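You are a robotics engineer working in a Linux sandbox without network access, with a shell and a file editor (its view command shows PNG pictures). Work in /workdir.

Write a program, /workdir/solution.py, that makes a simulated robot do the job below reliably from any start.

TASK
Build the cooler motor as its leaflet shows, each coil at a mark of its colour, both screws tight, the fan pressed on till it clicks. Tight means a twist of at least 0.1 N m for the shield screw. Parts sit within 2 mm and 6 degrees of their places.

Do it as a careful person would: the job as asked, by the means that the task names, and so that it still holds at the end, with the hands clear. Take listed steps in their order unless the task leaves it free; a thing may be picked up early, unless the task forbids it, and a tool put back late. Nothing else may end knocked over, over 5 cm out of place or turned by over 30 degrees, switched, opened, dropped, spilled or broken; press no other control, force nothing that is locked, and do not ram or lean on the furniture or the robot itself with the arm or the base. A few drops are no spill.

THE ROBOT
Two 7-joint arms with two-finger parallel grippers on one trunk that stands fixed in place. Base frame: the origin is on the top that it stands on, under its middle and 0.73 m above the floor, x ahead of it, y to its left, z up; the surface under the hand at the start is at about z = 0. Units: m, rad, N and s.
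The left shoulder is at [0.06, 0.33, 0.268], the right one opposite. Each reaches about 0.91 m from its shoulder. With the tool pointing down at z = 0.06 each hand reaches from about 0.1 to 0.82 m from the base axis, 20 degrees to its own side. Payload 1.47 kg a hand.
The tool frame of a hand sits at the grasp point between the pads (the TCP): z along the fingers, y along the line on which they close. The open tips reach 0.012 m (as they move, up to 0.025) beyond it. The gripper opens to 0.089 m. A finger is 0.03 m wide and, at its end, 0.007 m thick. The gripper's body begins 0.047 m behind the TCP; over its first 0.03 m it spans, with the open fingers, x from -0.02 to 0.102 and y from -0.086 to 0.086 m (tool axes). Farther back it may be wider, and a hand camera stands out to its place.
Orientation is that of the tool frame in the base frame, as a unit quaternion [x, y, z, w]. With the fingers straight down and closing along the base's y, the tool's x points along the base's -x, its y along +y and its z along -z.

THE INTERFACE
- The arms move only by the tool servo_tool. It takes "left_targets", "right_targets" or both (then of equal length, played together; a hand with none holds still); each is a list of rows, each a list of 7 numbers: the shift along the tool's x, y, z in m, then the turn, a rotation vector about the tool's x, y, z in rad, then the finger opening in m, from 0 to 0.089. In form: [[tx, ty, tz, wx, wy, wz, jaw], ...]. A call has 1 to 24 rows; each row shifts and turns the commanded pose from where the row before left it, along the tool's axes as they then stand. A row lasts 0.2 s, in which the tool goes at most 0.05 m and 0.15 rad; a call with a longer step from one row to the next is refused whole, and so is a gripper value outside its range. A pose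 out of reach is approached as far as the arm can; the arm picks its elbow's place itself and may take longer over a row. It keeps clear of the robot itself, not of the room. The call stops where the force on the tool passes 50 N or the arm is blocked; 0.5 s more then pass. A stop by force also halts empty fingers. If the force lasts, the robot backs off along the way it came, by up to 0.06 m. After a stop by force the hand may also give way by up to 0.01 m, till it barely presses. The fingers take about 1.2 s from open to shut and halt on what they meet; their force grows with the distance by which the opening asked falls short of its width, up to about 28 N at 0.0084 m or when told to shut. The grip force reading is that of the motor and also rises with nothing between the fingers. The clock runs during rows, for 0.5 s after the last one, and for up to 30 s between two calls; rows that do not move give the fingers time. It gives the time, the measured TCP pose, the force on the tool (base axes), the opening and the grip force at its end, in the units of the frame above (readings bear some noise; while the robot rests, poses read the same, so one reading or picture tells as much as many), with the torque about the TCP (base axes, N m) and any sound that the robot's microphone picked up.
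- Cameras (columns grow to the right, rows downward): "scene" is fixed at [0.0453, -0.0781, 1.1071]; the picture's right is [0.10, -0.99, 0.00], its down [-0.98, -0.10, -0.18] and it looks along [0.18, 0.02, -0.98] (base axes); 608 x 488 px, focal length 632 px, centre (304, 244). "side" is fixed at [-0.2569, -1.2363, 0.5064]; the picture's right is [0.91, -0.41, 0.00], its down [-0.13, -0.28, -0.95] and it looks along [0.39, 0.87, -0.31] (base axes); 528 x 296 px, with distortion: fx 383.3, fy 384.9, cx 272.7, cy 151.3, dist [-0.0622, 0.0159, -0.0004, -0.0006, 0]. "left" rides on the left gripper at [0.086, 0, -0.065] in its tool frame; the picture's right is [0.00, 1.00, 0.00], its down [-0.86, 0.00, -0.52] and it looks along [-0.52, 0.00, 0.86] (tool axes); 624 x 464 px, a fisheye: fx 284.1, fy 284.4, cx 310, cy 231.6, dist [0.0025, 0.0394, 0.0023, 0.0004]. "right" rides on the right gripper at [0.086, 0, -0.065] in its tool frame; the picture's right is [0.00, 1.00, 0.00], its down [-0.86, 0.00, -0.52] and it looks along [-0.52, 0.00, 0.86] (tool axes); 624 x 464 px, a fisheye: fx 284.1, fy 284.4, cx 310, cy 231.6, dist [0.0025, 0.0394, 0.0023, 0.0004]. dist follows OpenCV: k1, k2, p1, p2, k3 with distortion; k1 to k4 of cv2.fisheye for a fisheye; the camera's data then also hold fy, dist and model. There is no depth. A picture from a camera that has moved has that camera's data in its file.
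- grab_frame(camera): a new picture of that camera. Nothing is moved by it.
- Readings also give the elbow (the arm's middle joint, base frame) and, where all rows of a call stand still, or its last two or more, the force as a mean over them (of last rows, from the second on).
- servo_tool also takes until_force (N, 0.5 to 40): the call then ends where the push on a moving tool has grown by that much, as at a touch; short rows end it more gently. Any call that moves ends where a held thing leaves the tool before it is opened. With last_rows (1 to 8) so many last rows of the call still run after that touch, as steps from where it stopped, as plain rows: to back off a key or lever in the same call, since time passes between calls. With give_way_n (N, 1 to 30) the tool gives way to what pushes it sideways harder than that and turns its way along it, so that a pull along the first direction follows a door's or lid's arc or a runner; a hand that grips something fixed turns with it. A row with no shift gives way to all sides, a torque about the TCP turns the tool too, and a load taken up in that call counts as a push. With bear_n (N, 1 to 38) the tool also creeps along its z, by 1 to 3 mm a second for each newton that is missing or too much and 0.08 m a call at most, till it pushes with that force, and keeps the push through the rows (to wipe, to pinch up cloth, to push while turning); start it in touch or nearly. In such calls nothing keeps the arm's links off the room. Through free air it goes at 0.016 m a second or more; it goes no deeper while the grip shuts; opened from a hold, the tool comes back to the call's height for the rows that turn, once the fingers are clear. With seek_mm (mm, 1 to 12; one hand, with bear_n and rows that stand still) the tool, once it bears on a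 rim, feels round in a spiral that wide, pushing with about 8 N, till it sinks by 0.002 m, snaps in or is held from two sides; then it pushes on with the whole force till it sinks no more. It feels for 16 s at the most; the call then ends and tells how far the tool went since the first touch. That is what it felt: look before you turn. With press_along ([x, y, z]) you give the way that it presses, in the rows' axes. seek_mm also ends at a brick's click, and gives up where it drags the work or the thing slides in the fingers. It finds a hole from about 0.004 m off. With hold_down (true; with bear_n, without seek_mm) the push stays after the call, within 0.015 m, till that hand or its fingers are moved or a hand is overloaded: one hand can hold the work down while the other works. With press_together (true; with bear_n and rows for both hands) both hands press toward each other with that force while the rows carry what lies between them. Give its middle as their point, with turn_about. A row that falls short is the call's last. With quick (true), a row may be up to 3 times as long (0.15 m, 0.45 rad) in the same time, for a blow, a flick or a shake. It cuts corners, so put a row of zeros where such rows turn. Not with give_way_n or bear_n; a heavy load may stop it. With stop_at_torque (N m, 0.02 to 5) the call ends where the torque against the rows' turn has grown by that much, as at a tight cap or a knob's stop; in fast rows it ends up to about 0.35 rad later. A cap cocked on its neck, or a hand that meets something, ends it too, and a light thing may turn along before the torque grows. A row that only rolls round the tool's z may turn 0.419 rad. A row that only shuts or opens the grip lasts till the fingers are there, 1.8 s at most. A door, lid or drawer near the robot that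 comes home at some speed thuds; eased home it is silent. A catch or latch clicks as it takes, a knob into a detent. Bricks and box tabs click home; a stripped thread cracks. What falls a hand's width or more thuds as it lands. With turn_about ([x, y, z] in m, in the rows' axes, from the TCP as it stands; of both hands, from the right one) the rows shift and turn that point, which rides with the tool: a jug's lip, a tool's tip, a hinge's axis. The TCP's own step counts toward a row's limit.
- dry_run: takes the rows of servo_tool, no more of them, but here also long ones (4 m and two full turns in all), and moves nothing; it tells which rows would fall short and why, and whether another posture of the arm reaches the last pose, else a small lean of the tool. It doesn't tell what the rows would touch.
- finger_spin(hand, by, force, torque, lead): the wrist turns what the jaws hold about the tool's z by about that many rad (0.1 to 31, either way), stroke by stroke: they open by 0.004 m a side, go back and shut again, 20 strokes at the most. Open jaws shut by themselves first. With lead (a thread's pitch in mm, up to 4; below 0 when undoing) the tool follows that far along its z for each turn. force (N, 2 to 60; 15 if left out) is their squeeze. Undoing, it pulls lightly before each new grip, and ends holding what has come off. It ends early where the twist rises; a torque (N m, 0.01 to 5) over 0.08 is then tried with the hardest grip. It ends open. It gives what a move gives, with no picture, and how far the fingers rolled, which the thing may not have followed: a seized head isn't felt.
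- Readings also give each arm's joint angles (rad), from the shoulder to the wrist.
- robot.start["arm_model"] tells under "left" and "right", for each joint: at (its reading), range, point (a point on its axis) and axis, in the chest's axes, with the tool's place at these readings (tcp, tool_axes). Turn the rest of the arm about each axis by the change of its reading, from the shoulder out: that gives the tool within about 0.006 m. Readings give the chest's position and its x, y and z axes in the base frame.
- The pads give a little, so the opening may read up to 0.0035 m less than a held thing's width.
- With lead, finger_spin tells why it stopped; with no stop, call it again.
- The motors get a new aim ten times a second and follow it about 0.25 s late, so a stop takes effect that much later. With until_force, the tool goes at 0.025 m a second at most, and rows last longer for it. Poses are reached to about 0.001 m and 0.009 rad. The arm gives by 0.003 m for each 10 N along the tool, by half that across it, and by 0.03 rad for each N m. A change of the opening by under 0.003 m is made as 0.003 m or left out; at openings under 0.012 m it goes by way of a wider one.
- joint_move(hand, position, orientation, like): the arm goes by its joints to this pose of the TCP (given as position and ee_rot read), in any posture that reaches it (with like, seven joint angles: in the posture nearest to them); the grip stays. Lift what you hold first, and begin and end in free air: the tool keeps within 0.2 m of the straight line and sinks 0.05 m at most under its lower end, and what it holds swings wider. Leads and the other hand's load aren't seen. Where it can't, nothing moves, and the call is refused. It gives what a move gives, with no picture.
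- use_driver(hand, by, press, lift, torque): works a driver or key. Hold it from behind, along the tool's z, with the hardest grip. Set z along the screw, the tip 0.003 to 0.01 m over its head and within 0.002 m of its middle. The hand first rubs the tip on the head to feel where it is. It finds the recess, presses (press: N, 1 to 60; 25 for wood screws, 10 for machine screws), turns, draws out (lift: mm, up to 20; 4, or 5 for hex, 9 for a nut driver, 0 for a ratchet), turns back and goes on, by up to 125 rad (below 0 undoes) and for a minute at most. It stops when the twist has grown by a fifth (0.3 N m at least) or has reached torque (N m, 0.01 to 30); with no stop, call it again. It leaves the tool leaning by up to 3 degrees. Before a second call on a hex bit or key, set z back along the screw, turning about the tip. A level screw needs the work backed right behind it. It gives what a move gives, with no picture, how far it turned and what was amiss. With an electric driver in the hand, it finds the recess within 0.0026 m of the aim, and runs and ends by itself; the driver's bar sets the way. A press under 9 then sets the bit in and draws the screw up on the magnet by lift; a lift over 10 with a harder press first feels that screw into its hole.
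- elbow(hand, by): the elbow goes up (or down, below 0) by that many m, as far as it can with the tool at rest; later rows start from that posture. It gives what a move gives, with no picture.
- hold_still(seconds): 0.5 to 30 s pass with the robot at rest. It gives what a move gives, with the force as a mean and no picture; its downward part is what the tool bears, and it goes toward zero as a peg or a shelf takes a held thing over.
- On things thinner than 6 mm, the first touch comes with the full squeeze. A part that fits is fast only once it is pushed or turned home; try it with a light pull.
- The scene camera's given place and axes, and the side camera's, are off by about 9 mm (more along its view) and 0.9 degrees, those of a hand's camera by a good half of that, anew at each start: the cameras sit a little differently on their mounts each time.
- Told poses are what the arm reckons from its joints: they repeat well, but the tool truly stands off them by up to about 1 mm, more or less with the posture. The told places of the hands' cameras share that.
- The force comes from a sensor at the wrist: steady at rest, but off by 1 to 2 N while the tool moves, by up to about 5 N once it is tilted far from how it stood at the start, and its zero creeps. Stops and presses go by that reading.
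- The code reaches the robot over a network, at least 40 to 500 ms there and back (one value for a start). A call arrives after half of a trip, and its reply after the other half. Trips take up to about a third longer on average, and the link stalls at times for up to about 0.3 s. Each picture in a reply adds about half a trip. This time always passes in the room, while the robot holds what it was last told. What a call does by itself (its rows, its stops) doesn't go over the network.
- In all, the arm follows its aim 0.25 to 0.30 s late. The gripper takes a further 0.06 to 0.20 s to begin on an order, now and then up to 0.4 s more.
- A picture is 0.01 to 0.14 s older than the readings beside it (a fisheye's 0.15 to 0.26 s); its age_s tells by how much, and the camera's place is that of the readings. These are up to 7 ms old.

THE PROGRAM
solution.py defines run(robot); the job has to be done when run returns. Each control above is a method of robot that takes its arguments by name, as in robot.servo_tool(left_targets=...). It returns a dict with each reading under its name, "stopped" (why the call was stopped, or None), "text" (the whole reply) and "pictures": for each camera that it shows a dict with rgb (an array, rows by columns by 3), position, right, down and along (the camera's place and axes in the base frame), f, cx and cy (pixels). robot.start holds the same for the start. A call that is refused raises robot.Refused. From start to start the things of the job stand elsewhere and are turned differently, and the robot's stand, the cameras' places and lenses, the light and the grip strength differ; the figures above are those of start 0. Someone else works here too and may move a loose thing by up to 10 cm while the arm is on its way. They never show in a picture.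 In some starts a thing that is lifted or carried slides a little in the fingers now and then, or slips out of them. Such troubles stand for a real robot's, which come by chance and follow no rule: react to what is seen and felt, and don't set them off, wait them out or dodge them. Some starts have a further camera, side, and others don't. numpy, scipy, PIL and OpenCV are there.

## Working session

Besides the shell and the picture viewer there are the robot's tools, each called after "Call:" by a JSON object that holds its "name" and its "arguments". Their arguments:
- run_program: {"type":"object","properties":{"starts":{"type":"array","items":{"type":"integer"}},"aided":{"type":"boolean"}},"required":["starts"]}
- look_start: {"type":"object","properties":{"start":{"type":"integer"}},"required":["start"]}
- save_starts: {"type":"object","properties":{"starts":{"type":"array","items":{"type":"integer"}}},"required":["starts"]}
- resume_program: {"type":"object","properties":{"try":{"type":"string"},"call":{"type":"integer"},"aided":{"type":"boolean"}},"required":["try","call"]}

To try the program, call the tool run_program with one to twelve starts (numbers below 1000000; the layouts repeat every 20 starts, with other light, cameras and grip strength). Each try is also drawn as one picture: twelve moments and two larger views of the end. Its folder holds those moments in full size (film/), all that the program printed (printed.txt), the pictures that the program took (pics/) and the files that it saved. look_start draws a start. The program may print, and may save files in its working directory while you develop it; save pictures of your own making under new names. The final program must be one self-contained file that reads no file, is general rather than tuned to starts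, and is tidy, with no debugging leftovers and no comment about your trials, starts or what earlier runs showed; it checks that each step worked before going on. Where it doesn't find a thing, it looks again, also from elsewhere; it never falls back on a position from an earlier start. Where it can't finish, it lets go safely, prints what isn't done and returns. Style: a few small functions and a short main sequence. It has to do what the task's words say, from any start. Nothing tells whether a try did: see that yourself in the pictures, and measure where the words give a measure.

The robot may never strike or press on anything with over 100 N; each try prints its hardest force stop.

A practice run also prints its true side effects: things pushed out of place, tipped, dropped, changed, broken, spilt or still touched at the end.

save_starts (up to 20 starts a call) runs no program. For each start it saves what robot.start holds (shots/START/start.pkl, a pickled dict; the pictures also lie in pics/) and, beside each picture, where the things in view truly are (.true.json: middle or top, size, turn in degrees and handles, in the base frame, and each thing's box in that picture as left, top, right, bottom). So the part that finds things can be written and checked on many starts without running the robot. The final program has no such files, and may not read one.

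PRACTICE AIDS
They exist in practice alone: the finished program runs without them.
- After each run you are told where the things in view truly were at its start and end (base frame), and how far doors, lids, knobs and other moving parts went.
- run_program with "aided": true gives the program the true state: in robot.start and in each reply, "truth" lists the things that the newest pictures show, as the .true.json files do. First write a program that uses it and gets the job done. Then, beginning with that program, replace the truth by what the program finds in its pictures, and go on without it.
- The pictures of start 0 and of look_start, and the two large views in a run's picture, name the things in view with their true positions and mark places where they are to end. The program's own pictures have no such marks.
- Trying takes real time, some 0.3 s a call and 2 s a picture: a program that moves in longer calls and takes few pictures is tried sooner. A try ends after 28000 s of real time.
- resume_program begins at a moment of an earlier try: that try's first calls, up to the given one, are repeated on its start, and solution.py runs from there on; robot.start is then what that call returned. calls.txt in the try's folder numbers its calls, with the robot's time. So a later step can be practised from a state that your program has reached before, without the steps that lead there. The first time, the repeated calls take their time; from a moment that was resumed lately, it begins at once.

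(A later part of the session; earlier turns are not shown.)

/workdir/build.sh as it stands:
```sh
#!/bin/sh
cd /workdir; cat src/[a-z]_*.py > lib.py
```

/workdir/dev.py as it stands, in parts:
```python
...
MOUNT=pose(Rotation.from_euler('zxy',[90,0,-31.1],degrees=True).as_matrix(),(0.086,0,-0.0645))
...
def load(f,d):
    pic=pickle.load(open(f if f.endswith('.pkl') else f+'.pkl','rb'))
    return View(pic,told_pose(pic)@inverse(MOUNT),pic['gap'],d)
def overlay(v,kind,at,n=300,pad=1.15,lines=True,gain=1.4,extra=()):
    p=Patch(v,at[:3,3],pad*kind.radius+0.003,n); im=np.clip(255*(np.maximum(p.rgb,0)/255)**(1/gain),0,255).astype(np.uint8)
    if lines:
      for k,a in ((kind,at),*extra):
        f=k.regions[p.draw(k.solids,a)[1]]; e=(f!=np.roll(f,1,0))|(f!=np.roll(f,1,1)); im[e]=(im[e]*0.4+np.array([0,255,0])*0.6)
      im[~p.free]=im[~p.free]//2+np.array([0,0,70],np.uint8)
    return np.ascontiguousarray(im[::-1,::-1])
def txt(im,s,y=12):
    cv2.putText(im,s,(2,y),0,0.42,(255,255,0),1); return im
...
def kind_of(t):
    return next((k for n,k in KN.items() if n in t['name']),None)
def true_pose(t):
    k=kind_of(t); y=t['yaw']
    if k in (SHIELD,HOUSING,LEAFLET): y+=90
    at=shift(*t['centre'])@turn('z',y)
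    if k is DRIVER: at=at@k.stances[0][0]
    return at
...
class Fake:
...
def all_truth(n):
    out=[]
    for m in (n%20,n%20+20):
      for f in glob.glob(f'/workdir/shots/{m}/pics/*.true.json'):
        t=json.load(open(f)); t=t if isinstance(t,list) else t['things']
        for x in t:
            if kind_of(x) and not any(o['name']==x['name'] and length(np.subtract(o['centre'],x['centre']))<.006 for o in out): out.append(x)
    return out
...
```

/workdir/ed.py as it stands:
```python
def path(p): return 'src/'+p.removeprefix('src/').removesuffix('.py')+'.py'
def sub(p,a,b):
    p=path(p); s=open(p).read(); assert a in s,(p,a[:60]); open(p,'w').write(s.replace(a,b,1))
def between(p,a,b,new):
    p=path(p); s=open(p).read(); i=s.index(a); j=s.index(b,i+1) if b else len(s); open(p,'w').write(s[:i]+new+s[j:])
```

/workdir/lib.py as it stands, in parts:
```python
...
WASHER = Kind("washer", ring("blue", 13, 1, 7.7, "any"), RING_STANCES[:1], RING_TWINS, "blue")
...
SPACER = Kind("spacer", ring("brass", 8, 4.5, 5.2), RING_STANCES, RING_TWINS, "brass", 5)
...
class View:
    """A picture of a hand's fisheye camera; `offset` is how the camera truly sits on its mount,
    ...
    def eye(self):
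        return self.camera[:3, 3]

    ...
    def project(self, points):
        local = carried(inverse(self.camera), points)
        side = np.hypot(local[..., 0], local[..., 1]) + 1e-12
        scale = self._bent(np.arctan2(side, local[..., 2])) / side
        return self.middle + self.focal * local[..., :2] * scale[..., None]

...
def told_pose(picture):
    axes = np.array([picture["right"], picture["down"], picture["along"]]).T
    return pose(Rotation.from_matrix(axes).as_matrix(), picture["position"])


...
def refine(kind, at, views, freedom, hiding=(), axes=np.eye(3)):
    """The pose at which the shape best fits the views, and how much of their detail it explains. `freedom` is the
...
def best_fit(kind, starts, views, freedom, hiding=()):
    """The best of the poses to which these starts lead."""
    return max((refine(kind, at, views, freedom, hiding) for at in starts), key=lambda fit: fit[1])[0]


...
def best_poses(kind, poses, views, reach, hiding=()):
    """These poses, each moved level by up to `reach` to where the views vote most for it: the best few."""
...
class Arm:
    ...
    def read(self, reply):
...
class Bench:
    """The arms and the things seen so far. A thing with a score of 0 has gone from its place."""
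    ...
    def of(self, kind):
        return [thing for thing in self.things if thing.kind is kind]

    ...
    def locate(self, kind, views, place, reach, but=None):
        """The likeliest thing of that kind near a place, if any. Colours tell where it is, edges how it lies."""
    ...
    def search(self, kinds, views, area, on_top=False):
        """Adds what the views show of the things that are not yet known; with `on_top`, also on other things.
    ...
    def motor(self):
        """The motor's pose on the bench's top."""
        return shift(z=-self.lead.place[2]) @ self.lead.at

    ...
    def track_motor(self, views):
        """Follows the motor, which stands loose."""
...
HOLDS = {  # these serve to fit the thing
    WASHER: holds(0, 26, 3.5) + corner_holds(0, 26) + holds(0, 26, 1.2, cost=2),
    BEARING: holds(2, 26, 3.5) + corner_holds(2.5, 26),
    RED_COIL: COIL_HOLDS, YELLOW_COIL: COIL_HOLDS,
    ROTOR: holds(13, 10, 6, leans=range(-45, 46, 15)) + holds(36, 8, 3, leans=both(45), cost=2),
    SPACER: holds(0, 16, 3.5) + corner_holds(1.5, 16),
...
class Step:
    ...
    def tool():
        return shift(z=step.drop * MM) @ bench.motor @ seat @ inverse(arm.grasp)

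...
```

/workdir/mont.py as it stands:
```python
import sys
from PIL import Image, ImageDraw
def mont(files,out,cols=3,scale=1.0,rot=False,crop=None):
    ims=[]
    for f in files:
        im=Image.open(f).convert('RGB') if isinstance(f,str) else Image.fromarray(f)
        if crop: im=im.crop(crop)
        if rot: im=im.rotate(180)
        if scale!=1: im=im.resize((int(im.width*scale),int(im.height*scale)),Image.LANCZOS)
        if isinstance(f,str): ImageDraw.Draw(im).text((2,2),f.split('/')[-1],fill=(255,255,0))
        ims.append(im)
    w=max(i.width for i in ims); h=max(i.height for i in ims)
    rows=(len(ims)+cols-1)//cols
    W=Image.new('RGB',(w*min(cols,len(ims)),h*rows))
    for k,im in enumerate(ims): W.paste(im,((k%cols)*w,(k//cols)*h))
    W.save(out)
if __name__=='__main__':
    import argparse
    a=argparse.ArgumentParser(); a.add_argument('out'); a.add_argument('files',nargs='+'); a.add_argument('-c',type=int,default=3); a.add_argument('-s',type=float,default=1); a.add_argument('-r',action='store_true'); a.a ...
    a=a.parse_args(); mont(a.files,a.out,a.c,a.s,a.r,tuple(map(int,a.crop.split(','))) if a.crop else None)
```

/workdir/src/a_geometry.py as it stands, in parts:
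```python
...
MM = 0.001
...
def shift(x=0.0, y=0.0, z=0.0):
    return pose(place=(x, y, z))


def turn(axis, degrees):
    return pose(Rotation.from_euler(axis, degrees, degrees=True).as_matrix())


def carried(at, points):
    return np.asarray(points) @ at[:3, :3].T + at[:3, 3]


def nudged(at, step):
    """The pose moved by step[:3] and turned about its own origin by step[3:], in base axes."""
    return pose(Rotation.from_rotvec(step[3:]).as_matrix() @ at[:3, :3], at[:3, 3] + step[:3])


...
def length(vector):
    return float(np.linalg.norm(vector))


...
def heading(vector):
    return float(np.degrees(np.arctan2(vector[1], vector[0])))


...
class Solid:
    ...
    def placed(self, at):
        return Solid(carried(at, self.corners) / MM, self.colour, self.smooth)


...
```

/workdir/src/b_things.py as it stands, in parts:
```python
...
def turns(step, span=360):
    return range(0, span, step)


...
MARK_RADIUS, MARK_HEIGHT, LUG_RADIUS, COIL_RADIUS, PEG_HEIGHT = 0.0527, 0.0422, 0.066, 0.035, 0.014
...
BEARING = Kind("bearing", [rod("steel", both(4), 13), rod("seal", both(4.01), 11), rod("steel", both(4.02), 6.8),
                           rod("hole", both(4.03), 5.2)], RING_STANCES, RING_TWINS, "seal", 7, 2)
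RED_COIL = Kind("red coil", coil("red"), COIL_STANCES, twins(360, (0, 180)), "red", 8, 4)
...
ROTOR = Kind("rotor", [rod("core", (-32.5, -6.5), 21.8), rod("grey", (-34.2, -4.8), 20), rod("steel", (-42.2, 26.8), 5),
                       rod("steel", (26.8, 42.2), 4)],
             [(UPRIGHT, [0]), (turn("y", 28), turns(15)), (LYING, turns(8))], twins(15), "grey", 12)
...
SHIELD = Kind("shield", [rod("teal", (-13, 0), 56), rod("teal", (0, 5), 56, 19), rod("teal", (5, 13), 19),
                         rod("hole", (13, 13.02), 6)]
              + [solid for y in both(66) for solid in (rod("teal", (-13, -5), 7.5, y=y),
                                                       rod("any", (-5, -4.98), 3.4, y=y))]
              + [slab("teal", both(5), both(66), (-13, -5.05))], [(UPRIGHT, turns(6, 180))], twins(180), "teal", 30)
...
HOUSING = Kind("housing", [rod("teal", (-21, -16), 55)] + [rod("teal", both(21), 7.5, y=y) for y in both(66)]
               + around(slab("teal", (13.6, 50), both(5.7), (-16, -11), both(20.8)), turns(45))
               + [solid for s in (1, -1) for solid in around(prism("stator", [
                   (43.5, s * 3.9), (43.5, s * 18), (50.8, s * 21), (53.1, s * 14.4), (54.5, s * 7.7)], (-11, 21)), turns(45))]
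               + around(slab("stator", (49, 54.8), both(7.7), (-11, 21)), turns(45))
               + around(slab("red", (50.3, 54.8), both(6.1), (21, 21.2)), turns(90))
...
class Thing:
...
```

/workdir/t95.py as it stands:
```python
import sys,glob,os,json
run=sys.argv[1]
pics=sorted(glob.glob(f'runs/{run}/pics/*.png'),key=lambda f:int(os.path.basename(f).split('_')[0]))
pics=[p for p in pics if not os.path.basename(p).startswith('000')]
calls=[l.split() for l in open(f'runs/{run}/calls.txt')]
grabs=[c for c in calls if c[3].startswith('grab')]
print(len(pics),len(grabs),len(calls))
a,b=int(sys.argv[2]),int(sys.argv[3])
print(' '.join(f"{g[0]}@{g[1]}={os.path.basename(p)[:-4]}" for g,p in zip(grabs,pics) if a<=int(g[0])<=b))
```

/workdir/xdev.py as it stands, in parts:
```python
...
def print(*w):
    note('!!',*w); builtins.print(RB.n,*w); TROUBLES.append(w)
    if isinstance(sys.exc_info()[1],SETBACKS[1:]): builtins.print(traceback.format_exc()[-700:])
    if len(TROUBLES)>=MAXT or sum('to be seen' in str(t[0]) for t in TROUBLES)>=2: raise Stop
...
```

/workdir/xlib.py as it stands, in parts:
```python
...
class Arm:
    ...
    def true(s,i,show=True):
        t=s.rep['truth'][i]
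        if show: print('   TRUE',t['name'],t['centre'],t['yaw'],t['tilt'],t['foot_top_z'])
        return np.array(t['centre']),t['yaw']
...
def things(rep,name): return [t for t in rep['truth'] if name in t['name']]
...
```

```bash
cd /workdir && cat dev.py | head -60 | cut -c1-170; ls shots | head -3; ls shots/15 shots/15/pics | head -20; ls runs/041_start115 runs/039_start87
```

```text
from lib import *
import pickle, time
from mont import mont
np.set_printoptions(precision=4,suppress=True,linewidth=170)
MOUNT=pose(Rotation.from_euler('zxy',[90,0,-31.1],degrees=True).as_matrix(),(0.086,0,-0.0645))
D2={'l':np.array([-.0012,-.0023,.0079,-.0034,.0035,.0039]),'r':np.array([-.0025,-.0034,-.0027,-.007,-.0047,.009])}
def load(f,d):
    pic=pickle.load(open(f if f.endswith('.pkl') else f+'.pkl','rb'))
    return View(pic,told_pose(pic)@inverse(MOUNT),pic['gap'],d)
def overlay(v,kind,at,n=300,pad=1.15,lines=True,gain=1.4,extra=()):
    p=Patch(v,at[:3,3],pad*kind.radius+0.003,n); im=np.clip(255*(np.maximum(p.rgb,0)/255)**(1/gain),0,255).astype(np.uint8)
    if lines:
      for k,a in ((kind,at),*extra):
        f=k.regions[p.draw(k.solids,a)[1]]; e=(f!=np.roll(f,1,0))|(f!=np.roll(f,1,1)); im[e]=(im[e]*0.4+np.array([0,255,0])*0.6)
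      im[~p.free]=im[~p.free]//2+np.array([0,0,70],np.uint8)
    return np.ascontiguousarray(im[::-1,::-1])
def txt(im,s,y=12):
    cv2.putText(im,s,(2,y),0,0.42,(255,255,0),1); return im
KN={'washer':WASHER,'bearing':BEARING,'red pole':RED_COIL,'yellow pole':YELLOW_COIL,'rotor spacer':SPACER,'cage rotor':ROTOR,'motor shield':SHIELD,'shield screw':SCREW,'s
def kind_of(t):
    return next((k for n,k in KN.items() if n in t['name']),None)
def true_pose(t):
    k=kind_of(t); y=t['yaw']
    if k in (SHIELD,HOUSING,LEAFLET): y+=90
    at=shift(*t['centre'])@turn('z',y)
    if k is DRIVER: at=at@k.stances[0][0]
    return at
def dataset(d):
    data,truth,model=pickle.load(open(f'runs/{d}/data.pkl','rb')); return data,truth
def views_of(data,off):
    return [View(pic,told_pose(pic)@inverse(MOUNT),gap,off[side]) for tag,side,pic,tool,gap,tr in data]
class Fake:
    def __init__(s,n): s.start=pickle.load(open(f'/workdir/shots/{n%40}/start.pkl','rb'))
def survey_of(d):
    n=int(d.split('start')[1]); B=Bench(Fake(n)); data,off,things=pickle.load(open(f'runs/{d}/survey.pkl','rb')); vs=[]
    for side,pic,tool,q,q2,gap in data:
        A=B.arms[side=='right']; O=B.other(A); A.angles,O.angles=q,q2; O.tool=O.chain(q2[None])[0][0]
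        vs.append(View(pic,tool,gap,off[side],A.links(False)+O.links(True))); vs[-1].side=side
    return B,vs,things
def masked(v):
    im=v.rgb.astype(np.uint8).copy(); im[v.free==0]=im[v.free==0]//2+np.array([0,0,90],np.uint8); return im
import json,glob
def all_truth(n):
    out=[]
    for m in (n%20,n%20+20):
      for f in glob.glob(f'/workdir/shots/{m}/pics/*.true.json'):
        t=json.load(open(f)); t=t if isinstance(t,list) else t['things']
        for x in t:
            if kind_of(x) and not any(o['name']==x['name'] and length(np.subtract(o['centre'],x['centre']))<.006 for o in out): out.append(x)
    return out
KK={k.name:k for k in KINDS+(LEAFLET,)}
def run_views(d,pick=lambda n:True):
    out=[]
    for n,side,pic,tool,off,free,things in pickle.load(open(f'/workdir/runs/{d}/views.pkl','rb')):
        if not pick(n): continue
        pic=dict(pic,rgb=cv2.imdecode(pic['rgb'],1)); v=View(pic,tool,0.089,off); v.free=np.unpackbits(free).reshape(v.free.shape); v.n,v.side=n,side
        v.things=[Thing(KK[k],*r) for k,*r in things]; out.append(v)
    return out
def run_bench(d,job):
    st=next(s for s in pickle.load(open(f'/workdir/runs/{d}/states.pkl','rb')) if s['done']==job)
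0
1
10
shots/15:
pics
start.pkl

shots/15/pics:
000_left.json
000_left.png
000_left.true.json
000_right.json
000_right.png
000_right.true.json
000_scene.json
000_scene.png
000_scene.true.json
000_side.json
000_side.png
000_side.true.json
runs/039_start87:
calls.txt
film
film.png
log.txt
pics
printed.txt
snap0.jpg
snap1.jpg
snap2.jpg
solution.py
states.pkl
views.pkl

runs/041_start115:
calls.txt
film
film.png
pics
printed.txt
solution.py
```

```bash
cd /workdir && cat > re41.py <<'E'
from dev import *
import os
def pic_list(run):
    ps=sorted(glob.glob(f'/workdir/runs/{run}/pics/*.png'),key=lambda f:int(os.path.basename(f).split('_')[0]))
    return [p[:-4] for p in ps if not os.path.basename(p).startswith('000')]
def get_pic(p):
    d=json.load(open(p+'.json')); d['rgb']=cv2.imread(p+'.png')[...,::-1].copy(); return d
def get_view(p,off,gap=0.089,links=()):
    pic=get_pic(p); v=View(pic,told_pose(pic)@inverse(MOUNT),gap,off,links); v.name=os.path.basename(p); return v
def start_housing(n):
    return true_pose(next(t for t in all_truth(n) if kind_of(t) is HOUSING))
def calib(run):
    f=f'/workdir/runs/{run}/off.pkl'
    if os.path.exists(f): return pickle.load(open(f,'rb'))
    H=start_housing(int(run.split('start')[1])); ps=pic_list(run)[2:]; offs={}
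    marks=[(turn("z",a)@shift(MARK_RADIUS,0,0.0212))[:3,3] for a in turns(45)]
    for side in ('left','right'):
        off=np.zeros(6); vs=[get_view(p,off) for p in ps if p.endswith(side)][:6]; seen=[]
        for v in vs:
            at=best_poses(HOUSING,[H@turn('z',a) for a in range(-12,13,4)],[v],0.03)[0]
            for _ in range(2): at=refine(HOUSING,at,[v],(8,8,10,1,1,4))[0]
            seen.append(v.project(carried(at,marks)))
        def errors(g):
            off[:]=g[:6]; at=nudged(H,np.r_[g[6:8],0,0,0,g[8]])
            return np.r_[np.ravel([v.project(carried(at,marks)) for v in vs])-np.ravel(seen),30*g[:6]]
        fit=least_squares(errors,np.zeros(9),loss='soft_l1',f_scale=.5,x_scale=.01); print(side,fit.x.round(4),np.median(abs(errors(fit.x))).round(2)); offs[side]=fit.x[:6].copy()
    pickle.dump(offs,open(f,'wb')); return offs
def yaw(at): return round(float(heading(at[:3,0])),1)
E
cat > t97.py <<'E'
from re41 import *
run='041_start115'; O=calib(run); H=start_housing(115); print('start',H[:3,3],yaw(H))
ps=pic_list(run); num=lambda p:int(os.path.basename(p).split('_')[0])
ims=[]
for p in ps:
    if 470<num(p)<645:
        side=p.split('_')[-1]; v=get_view(p,O[side],0.03)
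        if length(v.eye[:2]-H[:2,3])>0.1: continue
        at=best_poses(HOUSING,[H@turn('z',a) for a in range(-15,16,3)],[v],0.02)[0]
        at,e=refine(HOUSING,at,[v],(3,3,1,.01,.01,5))
        print(v.name,((at-H)[:3,3]*1e3).round(1),yaw(at),round(e)); ims.append(txt(overlay(v,HOUSING,at,380),v.name))
mont(ims[-10:],'v/a.jpg',5)
E
python t97.py 2>&1 | tail -30 | cut -c1-160
```

```text
Traceback (most recent call last):
  File "/workdir/t97.py", line 2, in <module>
    run='041_start115'; O=calib(run); H=start_housing(115); print('start',H[:3,3],yaw(H))
                          ~~~~~^^^^^
  File "/workdir/re41.py", line 15, in calib
    H=start_housing(int(run.split('start')[1])); ps=pic_list(run)[2:]; offs={}
  File "/workdir/re41.py", line 11, in start_housing
    return true_pose(next(t for t in all_truth(n) if kind_of(t) is HOUSING))
                     ~~~~^^^^^^^^^^^^^^^^^^^^^^^^^^^^^^^^^^^^^^^^^^^^^^^^^^
StopIteration
```

View /workdir/v/a.jpg

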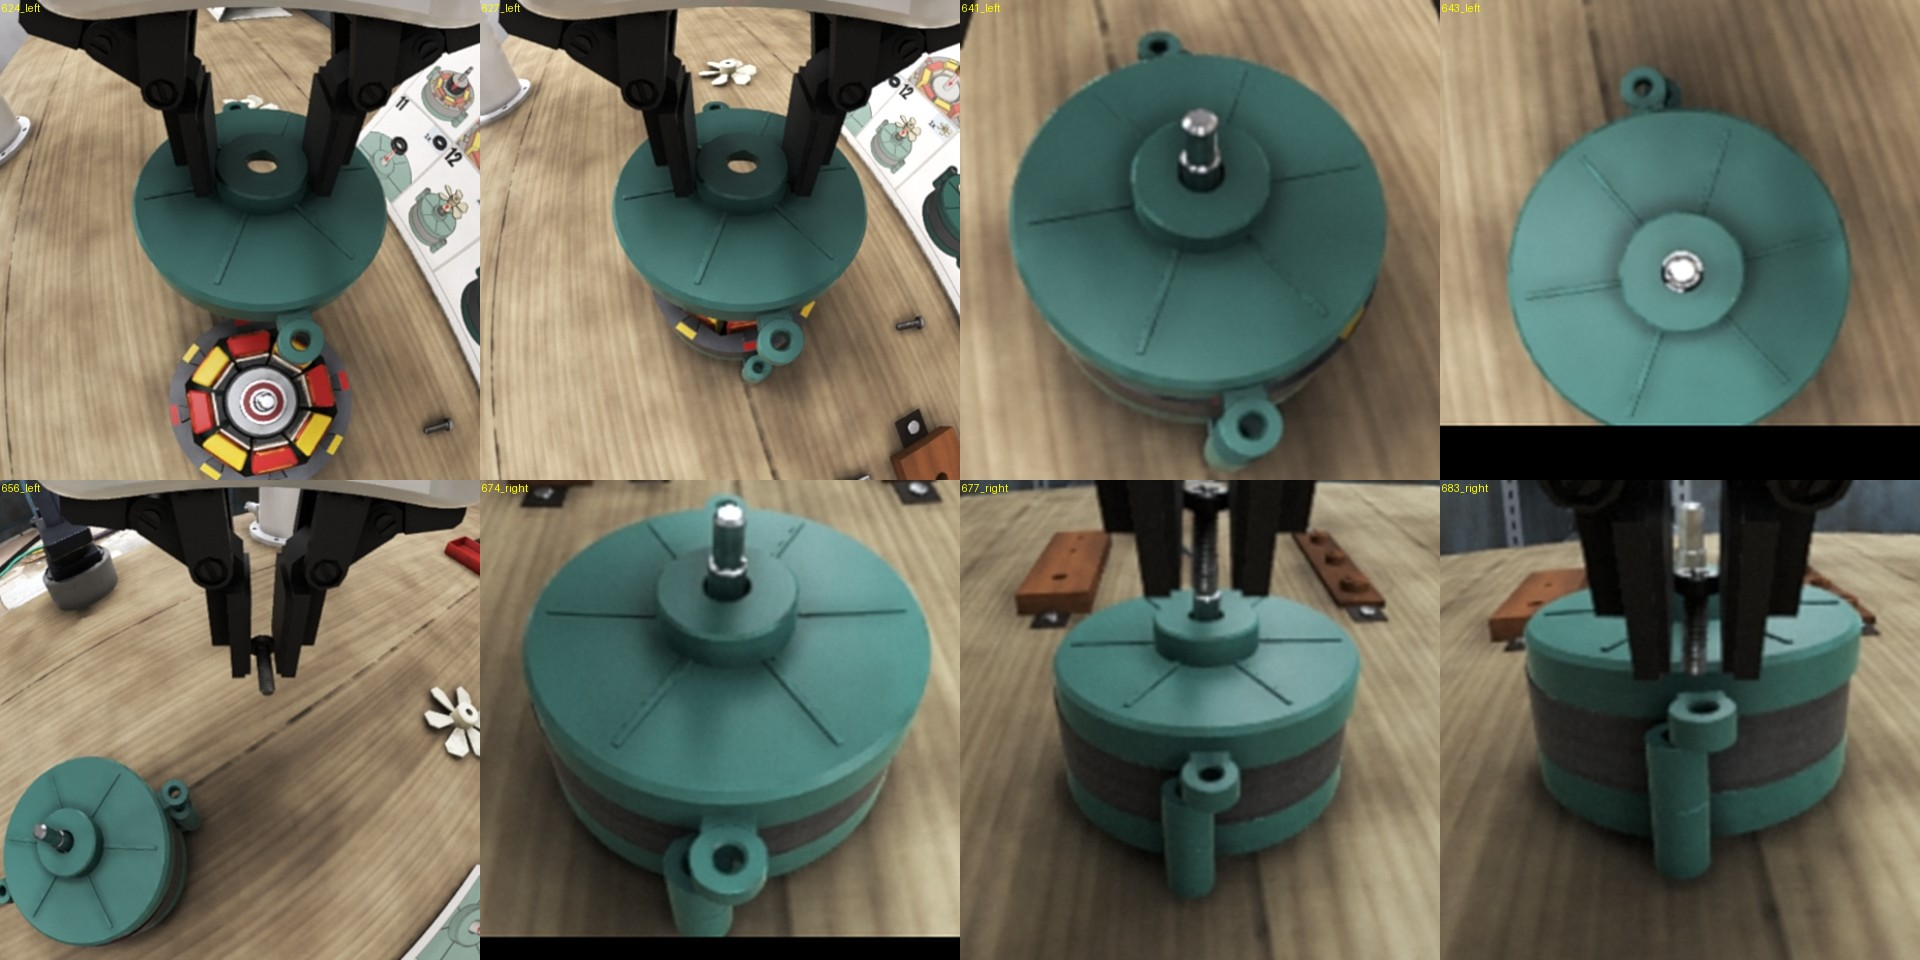

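```bash
cd /workdir && grep "^KN=" dev.py | cut -c170-500; python -c "
import json
t=json.load(open('shots/15/pics/000_scene.true.json')); t=t if isinstance(t,list) else t['things']
print([(x['name'],x['centre'],x['yaw']) for x in t][:20])" | cut -c1-1500; sed -n 60,80p dev.py | cut -c1-200
```

```text
slinger':SLINGER,'fan':FAN,'screwdriver':DRIVER,'frame':HOUSING,'leaflet':LEAFLET}
[('blued spring washer', [0.24, -0.272, 0.015], -90.0), ('sealed motor bearing', [0.24, -0.327, 0.018], -90.0), ('red pole coil', [0.256, -0.037, 0.02], 100.0), ('yellow pole coil', [0.314, 0.018, 0.02], 21.0), ('red pole coil', [0.213, 0.048, 0.02], 112.0), ('yellow pole coil', [0.224, 0.116, 0.02], -109.0), ('red pole coil', [0.079, 0.071, 0.02], -164.0), ('yellow pole coil', [0.228, 0.167, 0.02], 120.0), ('red pole coil', [0.138, 0.237, 0.02], 170.0), ('yellow pole coil', [0.315, 0.138, 0.02], -3.0), ('cage rotor', [0.505, -0.34, 0.042], 11.0), ('brass rotor spacer', [0.49, -0.232, 0.005], -174.0), ('sealed motor bearing', [0.24, -0.383, 0.018], -90.0), ('upper motor shield', [0.435, 0.075, 0.013], -10.0), ('black water slinger', [0.575, -0.368, 0.003], -88.0), ('shield screw', [0.478, -0.17, 0.004], 167.0)]
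    st=next(s for s in pickle.load(open(f'/workdir/runs/{d}/states.pkl','rb')) if s['done']==job)
    B=Bench(Fake(int(d.split('start')[1]))); B.things=[Thing(KK[n],*r) for n,*r in st['things']]; B.area=st["area"]; B.wall=next(t.place[0] for t in B.things if t.kind is LEAFLET)+0.1; B.marks={KK[n]:
    for a,x,h in zip(B.arms,st['arms'],st['held']): a.__dict__.update(x); a.held=None if h is None else B.things[h]
    return B
```

```bash
cd /workdir && python - <<'E'
from ed import sub
s=open('re41.py').read()
s=s.replace('''    return true_pose(next(t for t in all_truth(n) if kind_of(t) is HOUSING))''','''    B=Bench(Fake(n)); vs=[get_view(p,np.zeros(6)) for p in pic_list(f'041_start{n}')[:8]]
    B.search([HOUSING],vs[2:],B.area); return B.of(HOUSING)[0].at''')
s=s.replace("offs[side]=fit.x[:6].copy()","offs[side]=fit.x[:6].copy(); H=offs['H']=nudged(H,np.r_[fit.x[6:8],0,0,0,fit.x[8]])")
open('re41.py','w').write(s)
E
sed -i 's/H=start_housing(115)/H=O["H"]/' t97.py; ./build.sh; python t97.py 2>&1 | tail -30 | cut -c1-160
```

```text
    housing teal 6 [(0.36, -0.097, 0.2)]
Traceback (most recent call last):
  File "/workdir/t97.py", line 2, in <module>
    run='041_start115'; O=calib(run); H=O["H"]; print('start',H[:3,3],yaw(H))
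                          ~~~~~^^^^^
  File "/workdir/re41.py", line 16, in calib
    H=start_housing(int(run.split('start')[1])); ps=pic_list(run)[2:]; offs={}
  File "/workdir/re41.py", line 12, in start_housing
    B.search([HOUSING],vs[2:],B.area); return B.of(HOUSING)[0].at
                                              ~~~~~~~~~~~~~^^^
IndexError: list index out of range
```

```bash
cd /workdir && sed -i 's/B.search(\[HOUSING\],vs\[2:\],B.area)/B.search([HOUSING],vs[:2],B.area)/' re41.py;  python t97.py 2>&1 | tail -30 | cut -c1-160
```

```text
    housing teal 7 [(0.435, 0.066, 0.1), (0.356, -0.104, 0.5)]
left [ 0.0069 -0.001   0.0031 -0.006   0.0131  0.0203 -0.0004  0.0139 -0.0084] 0.22
right [-0.0001  0.0034  0.0006  0.0023 -0.0011  0.0038 -0.0004 -0.0003  0.0081] 0.37
start [ 0.3548 -0.09    0.021 ] -0.0
488_right [-1.4 -3.5  1. ] -6.2 5108
491_right [-1.6 -2.5  0.7] -6.2 4120
516_right [-2.3 -3.4  0.5] -6.3 4399
519_right [-1.3 -3.1  0.5] -6.2 4212
546_right [-2.3 -3.7 -0. ] -6.3 4133
549_right [-1.4 -3.2  0.9] -6.1 3644
580_right [-1.8 -3.5  1.2] -6.2 4450
596_left [-2.1 -2.2 -0.6] -6.5 3886
599_left [-1.6 -3.   0.5] -6.5 3311
624_left [-1.1 -1.  -0.2] -6.4 2912
627_left [ 0.9 -0.2  0.4] -10.2 -394
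641_left [-5.7 -6.9  2.8] -1.6 -565
643_left [-16.1 -17.2   3.1] 4.6 301
```

```bash
cd /workdir && cat > t98.py <<'E'
from re41 import *
run='041_start115'; O=calib(run); P=f'/workdir/runs/{run}/pics/'
H=shift(-.0016,-.003)@O['H']@turn('z',-6.3); print(H[:3,3],yaw(H))
V={n:get_view(P+f'{n}_left',O['left'],g) for n,g in ((615,.045),(618,.045),(624,.038),(627,.038),(641,.089),(643,.089))}
for n,v in V.items(): print(n,v.tool[:3,3],yaw(v.tool),v.tool[:3,2])
B=Bench(Fake(115)); ims=[]
t=B.locate(SHIELD,[V[615],V[618]],np.array([.435,.075,.013]),.012); print('on table',t.place,yaw(t.at),t.score)
for n in (615,618): ims.append(txt(overlay(V[n],SHIELD,t.at,380),str(n)))
g=inverse(V[618].tool)@t.at; g[:3,3]=(0,0,0.0)
hold=HOLDS[SHIELD][0]; g[:3,3]=inverse(hold.tool)[:3,3]; print('grasp yaw',yaw(g),g[:3,3])
for n in (624,627):
    v=V[n]; a=refine(SHIELD,v.tool@g,[v],(0.05,0.4,1,0.3,0.05,1),axes=v.tool[:3,:3])[0]; b=refine(SHIELD,v.tool@g,[v],(1,1,2,0.5,0.5,5),axes=v.tool[:3,:3])[0]
    print(n,'prior',yaw(v.tool@g),'tracked',yaw(a),'free',yaw(b)); ims.append(txt(overlay(v,SHIELD,a,380),str(n)))
    if n==624: g=inverse(v.tool)@a
    V[n]=get_view(P+f'{n}_left',O['left'],.038,[s.placed(a) for s in SHIELD.solids])
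B.things=[Thing(HOUSING,H,1,True)]
for k,z in ((ROTOR,49.2),(BEARING,57)): B.things.append(Thing(k,B.motor@shift(z=z*MM),1,True))
for a in turns(45): B.things.append(Thing(RED_COIL,B.motor@turn('z',a)@shift(COIL_RADIUS,0,.03),1,True))
B.track_motor([V[624]]); print(yaw(B.motor)); B.track_motor([V[624],V[627]]); print(yaw(B.motor),B.motor[:3,3])
S=B.motor@shift(z=.055)
for a in range(-10,11,5):
    f,e=refine(SHIELD,S@turn('z',a),[V[641],V[643]],(2,2,1,.01,.01,2)); print(a,yaw(f),((f-S)[:3,3]*1e3).round(1),round(e))
f=best_fit(SHIELD,[S@turn('z',a) for a in range(-10,11,5)],[V[641],V[643]],(2,2,1,.01,.01,2))
for n in (641,643): ims.append(txt(overlay(V[n],SHIELD,f,380),str(n)))
mont(ims,'v/a.jpg',3,1.4)
E
python t98.py 2>&1 | tail -30 | cut -c1-160
```

```text
[ 0.3532 -0.093   0.021 ] -6.3
615 [0.3549 0.1057 0.1429] -20.9 [ 0.0002  0.0038 -1.    ]
618 [0.4342 0.0754 0.0689] -20.6 [-0.0009  0.0058 -1.    ]
624 [ 0.3773 -0.0091  0.1642] -106.6 [-0.0004 -0.0019 -1.    ]
627 [ 0.3538 -0.09    0.1481] -105.8 [-0.0013 -0.0071 -1.    ]
641 [ 0.3514 -0.09    0.1414] -102.5 [-0.002   0.0009 -1.    ]
643 [ 0.3699 -0.0052  0.1915] -102.5 [-0.0019  0.0019 -1.    ]
on table [0.4348 0.0751 0.013 ] 79.6 0.8637430544260083
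grasp yaw -100.2 [ 0.     -0.      0.0311]
624 prior -6.4 tracked -7.3 free -7.0
627 prior -6.5 tracked -6.6 free -6.5
    track housing [0.48 0.48] [ 0.5  2.  -0.1  0.   0.  -0.1] 0.0 1
-6.4
    track housing [0.47 0.47] [-0.1 -0.1 -0.6  0.  -0.  -0.1] 0.0 1
-6.5 [ 0.3536 -0.0911  0.    ]
-10 -15.0 [-2.   1.5 -1.8] 335
-5 -8.5 [-2.   1.5 -1.7] 385
0 -2.4 [-2.1  1.5 -1.5] 1126
5 -2.1 [-2.   1.5 -1.5] 1065
10 1.7 [-2.   1.6 -1.7] 488
```

View /workdir/v/a.jpg

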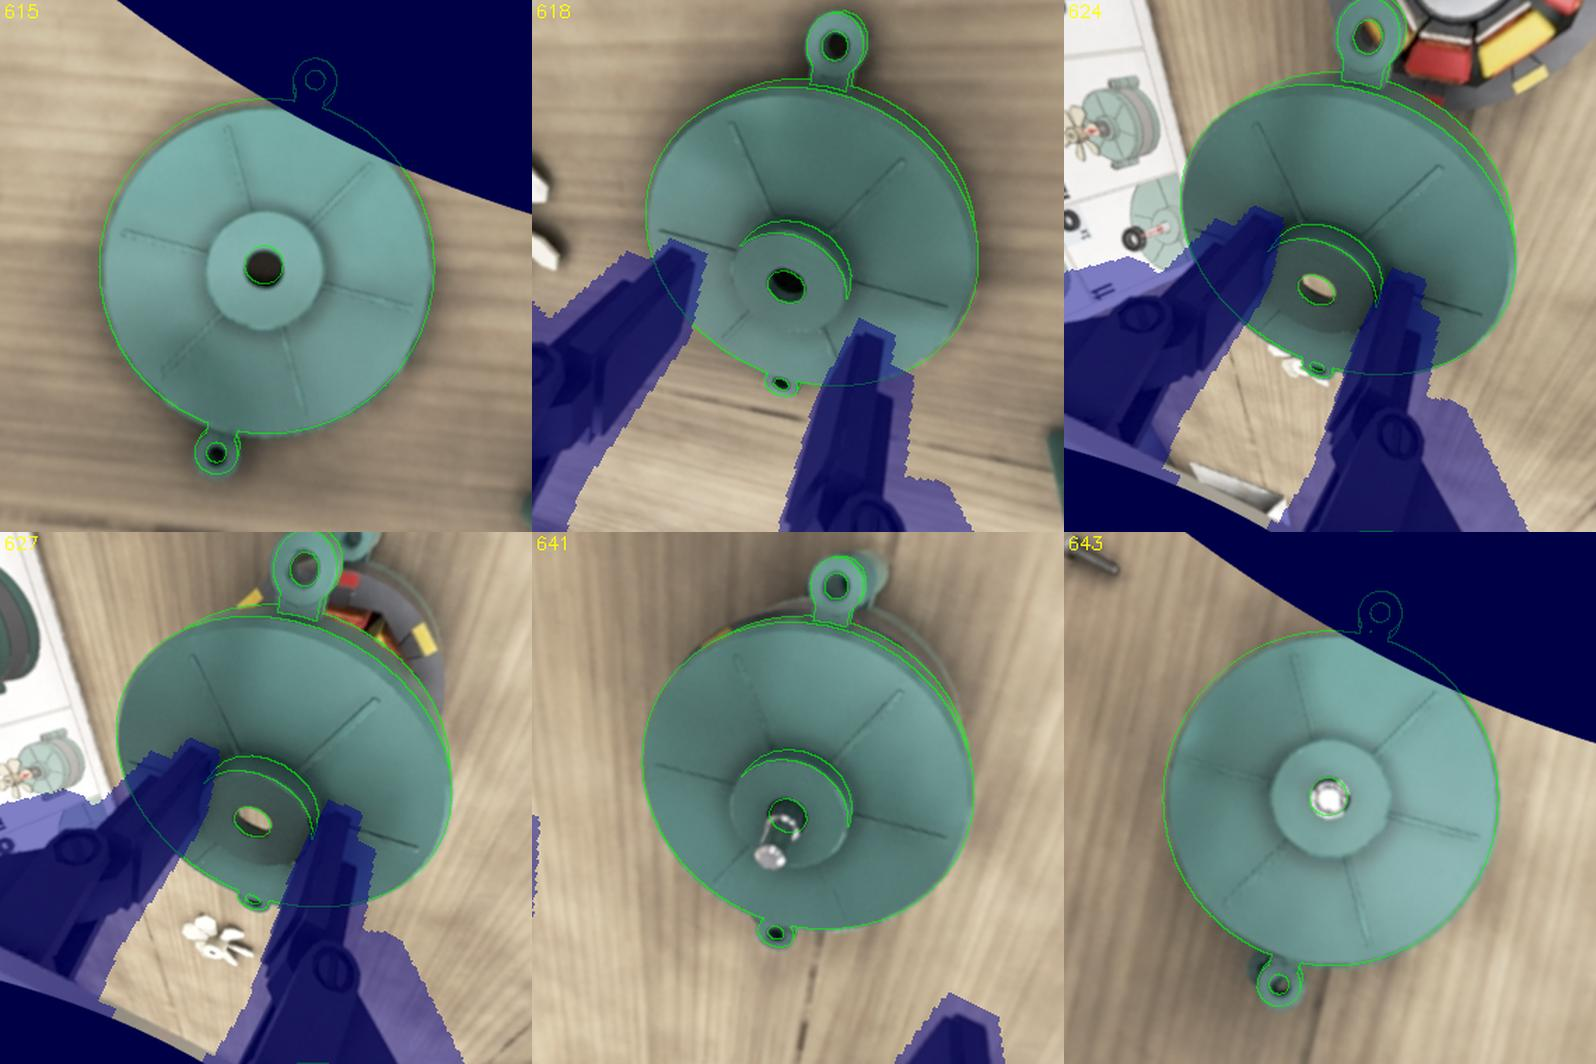

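```bash
cd /workdir && sed -e 's/^B.track_motor(\[V\[624\]\]); print(yaw(B.motor)); /B.track_motor([V[624]]); print(yaw(B.motor)); B.things.append(Thing(SHIELD,a_held,1)); /' -e 's/^    if n==624: g=.*/    a_held=a\n&/' -e '/^S=B.motor/,$d' t98.py > t98b.py && python t98b.py | tail -4 | cut -c1-150; python t95.py 041_start107 600 1300 | cut -c1-2600
```

```text
    track housing [0.48 0.48] [ 0.5  2.  -0.1  0.   0.  -0.1] 0.0 1
-6.4
    track housing [0.59 0.59] [-0.9 -0.5 -1.4  0.  -0.   0.1] 0.0 1
-6.3 [ 0.3528 -0.0915  0.    ]
172 172 1103
603@1306.5=659_right 608@1316.1=664_right 613@1325.5=669_right 618@1335.7=674_right 621@1341.4=677_right 628@1354.1=684_right 636@1371.5=693_right 639@1377.2=696_right 645@1388.7=702_right 648@1392.5=705_right 653@1400.6=710_right 669@1432.2=726_right 672@1438.7=730_right 678@1455.4=736_right 693@1488.9=751_left 695@1490.0=753_left 698@1493.3=756_left 701@1497.8=759_left 703@1501.6=761_left 705@1502.7=763_left 800@1744.1=861_left 802@1745.3=863_left 805@1750.0=866_left 808@1756.0=869_left 810@1759.1=871_left 812@1760.2=873_left 826@1802.9=888_left 828@1804.1=890_left 831@1808.7=893_left 834@1815.5=896_left 836@1818.7=898_left 838@1819.9=900_left 852@1863.2=915_left 854@1864.3=917_left 857@1869.2=920_left 860@1875.3=923_left 862@1878.5=925_left 864@1879.6=927_left 910@1946.3=973_left 912@1947.4=975_left 915@1952.0=978_left 918@1957.9=981_left 920@1960.8=984_left 928@1976.5=992_left 930@1977.8=994_left 933@1982.3=997_left 936@1989.0=1000_left 938@1991.9=1002_left 940@1993.0=1004_left 1027@2196.7=1093_left 1036@2213.0=1102_left 1044@2228.2=1110_left 1052@2243.6=1118_left 1062@2262.4=1128_left 1073@2281.8=1139_left 1084@2301.5=1151_left 1095@2322.2=1162_left
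```

```bash
cd /workdir && cat > t99.py <<'E'
from re41 import *
import lib
lib.note=lambda *a:None
run='041_start115'; O=calib(run); P=f'/workdir/runs/{run}/pics/'
rng=np.random.default_rng(0)
for k in range(8):
    off=O['left']+rng.normal(size=6)*(.0003,.0003,.0003,.001,.001,.001)
    H=shift(*(-.0016,-.003)+rng.normal(size=2)*.0007)@O['H']@turn('z',-6.3+rng.normal()*.3)
    V={n:get_view(P+f'{n}_left',off,.036) for n in (624,627)}
    g=inverse(V[624].tool)@turn('z',-6.6); g[:3,3]=(0,0,.0311); A={}
    for n in V:
        v=V[n]; V[n]=get_view(P+f'{n}_left',off,.036,[s.placed(v.tool@g) for s in SHIELD.solids]); A[n]=v.tool@g
        g=inverse(v.tool)@refine(SHIELD,v.tool@g,[v],(0.05,0.4,1,0.3,0.05,1),axes=v.tool[:3,:3])[0]
    out=[]
    for held in (1,0):
        B=Bench(Fake(115)); B.things=[Thing(HOUSING,H,1,True)]
        for kk,z in ((WASHER,6),(BEARING,11),(ROTOR,49.2),(SPACER,48.5),(BEARING,57)): B.things.append(Thing(kk,B.motor@shift(z=z*MM),1,True))
        for a in turns(45): B.things.append(Thing(RED_COIL,B.motor@turn('z',a)@shift(COIL_RADIUS,0,.03),1,True))
        S=Thing(SHIELD,A[624],held); B.things.append(S)
        B.track_motor([V[624]]); y=yaw(B.motor); S.at=A[627]; B.track_motor([V[624],V[627]]); out+=[y,yaw(B.motor)]
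    print(out,'held',yaw(V[627].tool@g))
E
python t99.py | cut -c1-100; P=runs/041_start107/pics; python mont.py v/a.jpg $P/726_right.png $P/730_right.png $P/736_right.png $P/751_left.png $P/763_left.png $P/861_left.png $P/873_left.png $P/900_left.png $P/927_left.png $P/984_left.png $P/1004_left.png $P/1093_left.png -c 4 -s 0.78 -r; sed -n 668,830p runs/041_start107/calls.txt | awk '{printf "%s:%s:%s ", $1,$2,substr($4,1,1)} END{print ""}' | cut -c1-2300
```

```text
[-6.5, -6.2, -6.5, -6.5] held -6.7
[-6.3, -3.9, -6.3, -6.5] held -6.6
[-6.5, -6.4, -6.5, -6.6] held -6.7
[-6.4, -6.0, -6.4, -6.5] held -6.6
[-6.6, -6.4, -6.6, -6.6] held -6.7
[-6.4, -6.4, -6.4, -6.5] held -6.6
[-6.4, -6.3, -6.4, -6.5] held -6.6
[-6.4, -6.5, -6.4, -6.5] held -6.6
668:1432.1:j 669:1432.2:g 670:1435.1:s 671:1438.5:s 672:1438.7:g 673:1442.8:s 674:1447.4:s 675:1448.9:s 676:1451.0:s 677:1455.3:j 678:1455.4:g 679:1456.8:s 680:1458.3:s 681:1461.0:j 682:1461.8:s 683:1466.5:s 684:1468.1:s 685:1469.6:s 686:1471.1:s 687:1474.0:j 688:1477.6:j 689:1478.5:s 690:1482.9:s 691:1487.7:s 692:1488.8:s 693:1488.9:g 694:1489.9:s 695:1490.0:g 696:1492.1:s 697:1493.2:j 698:1493.3:g 699:1495.5:s 700:1497.7:s 701:1497.8:g 702:1501.5:s 703:1501.6:g 704:1502.6:s 705:1502.7:g 706:1504.7:s 707:1505.5:s 708:1507.5:s 709:1508.3:s 710:1510.2:s 711:1511.1:s 712:1513.3:s 713:1517.4:s 714:1521.5:s 715:1522.3:s 716:1526.4:s 717:1530.5:s 718:1532.1:s 719:1533.0:s 720:1534.8:s 721:1535.6:s 722:1538.0:s 723:1542.0:s 724:1546.1:s 725:1547.0:s 726:1551.0:s 727:1555.1:s 728:1556.7:s 729:1557.6:s 730:1559.3:s 731:1560.2:s 732:1562.2:s 733:1566.3:s 734:1570.4:s 735:1571.2:s 736:1575.3:s 737:1579.3:s 738:1580.9:s 739:1581.8:s 740:1583.7:s 741:1584.5:s 742:1586.5:s 743:1587.3:s 744:1589.4:s 745:1590.3:s 746:1592.4:s 747:1596.7:s 748:1600.8:s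 749:1601.6:s 750:1605.9:s 751:1609.9:s 752:1611.6:s 753:1612.4:s 754:1614.3:s 755:1615.1:s 756:1617.2:s 757:1621.2:s 758:1625.4:s 759:1626.5:s 760:1630.5:s 761:1634.6:s 762:1636.4:s 763:1637.2:s 764:1638.9:s 765:1639.8:s 766:1641.7:s 767:1642.5:s 768:1644.8:s 769:1648.8:s 770:1652.9:s 771:1653.7:s 772:1657.8:s 773:1661.9:s 774:1663.8:s 775:1667.9:s 776:1672.0:s 777:1672.8:s 778:1676.9:s 779:1681.0:s 780:1682.9:s 781:1687.0:s 782:1691.0:s 783:1695.1:s 784:1699.2:s 785:1700.0:s 786:1704.1:s 787:1708.2:s 788:1710.2:s 789:1714.3:s 790:1718.3:s 791:1722.4:s 792:1724.6:s 793:1725.5:s 794:1726.8:s 795:1732.0:j 796:1732.9:s 797:1737.3:s 798:1742.8:s 799:1743.9:s 800:1744.1:g 801:1745.2:s 802:1745.3:g 803:1747.4:s 804:1749.8:j 805:1750.0:g 806:1753.7:s 807:1755.9:s 808:1756.0:g 809:1759.0:s 810:1759.1:g 811:1760.1:s 812:1760.2:g 813:1763.9:s 814:1768.0:s 815:1772.1:s 816:1776.2:s 817:1780.2:s 818:1781.1:s 819:1783.2:s 820:1789.2:j 821:1790.1:s 822:1794.5:s 823:1800.0:s 824:1801.7:s 825:1802.8:s 826:1802.9:g 827:1803.9:s 828:1804.1:g 829:1806.2:s 830:1808.6:j 
```

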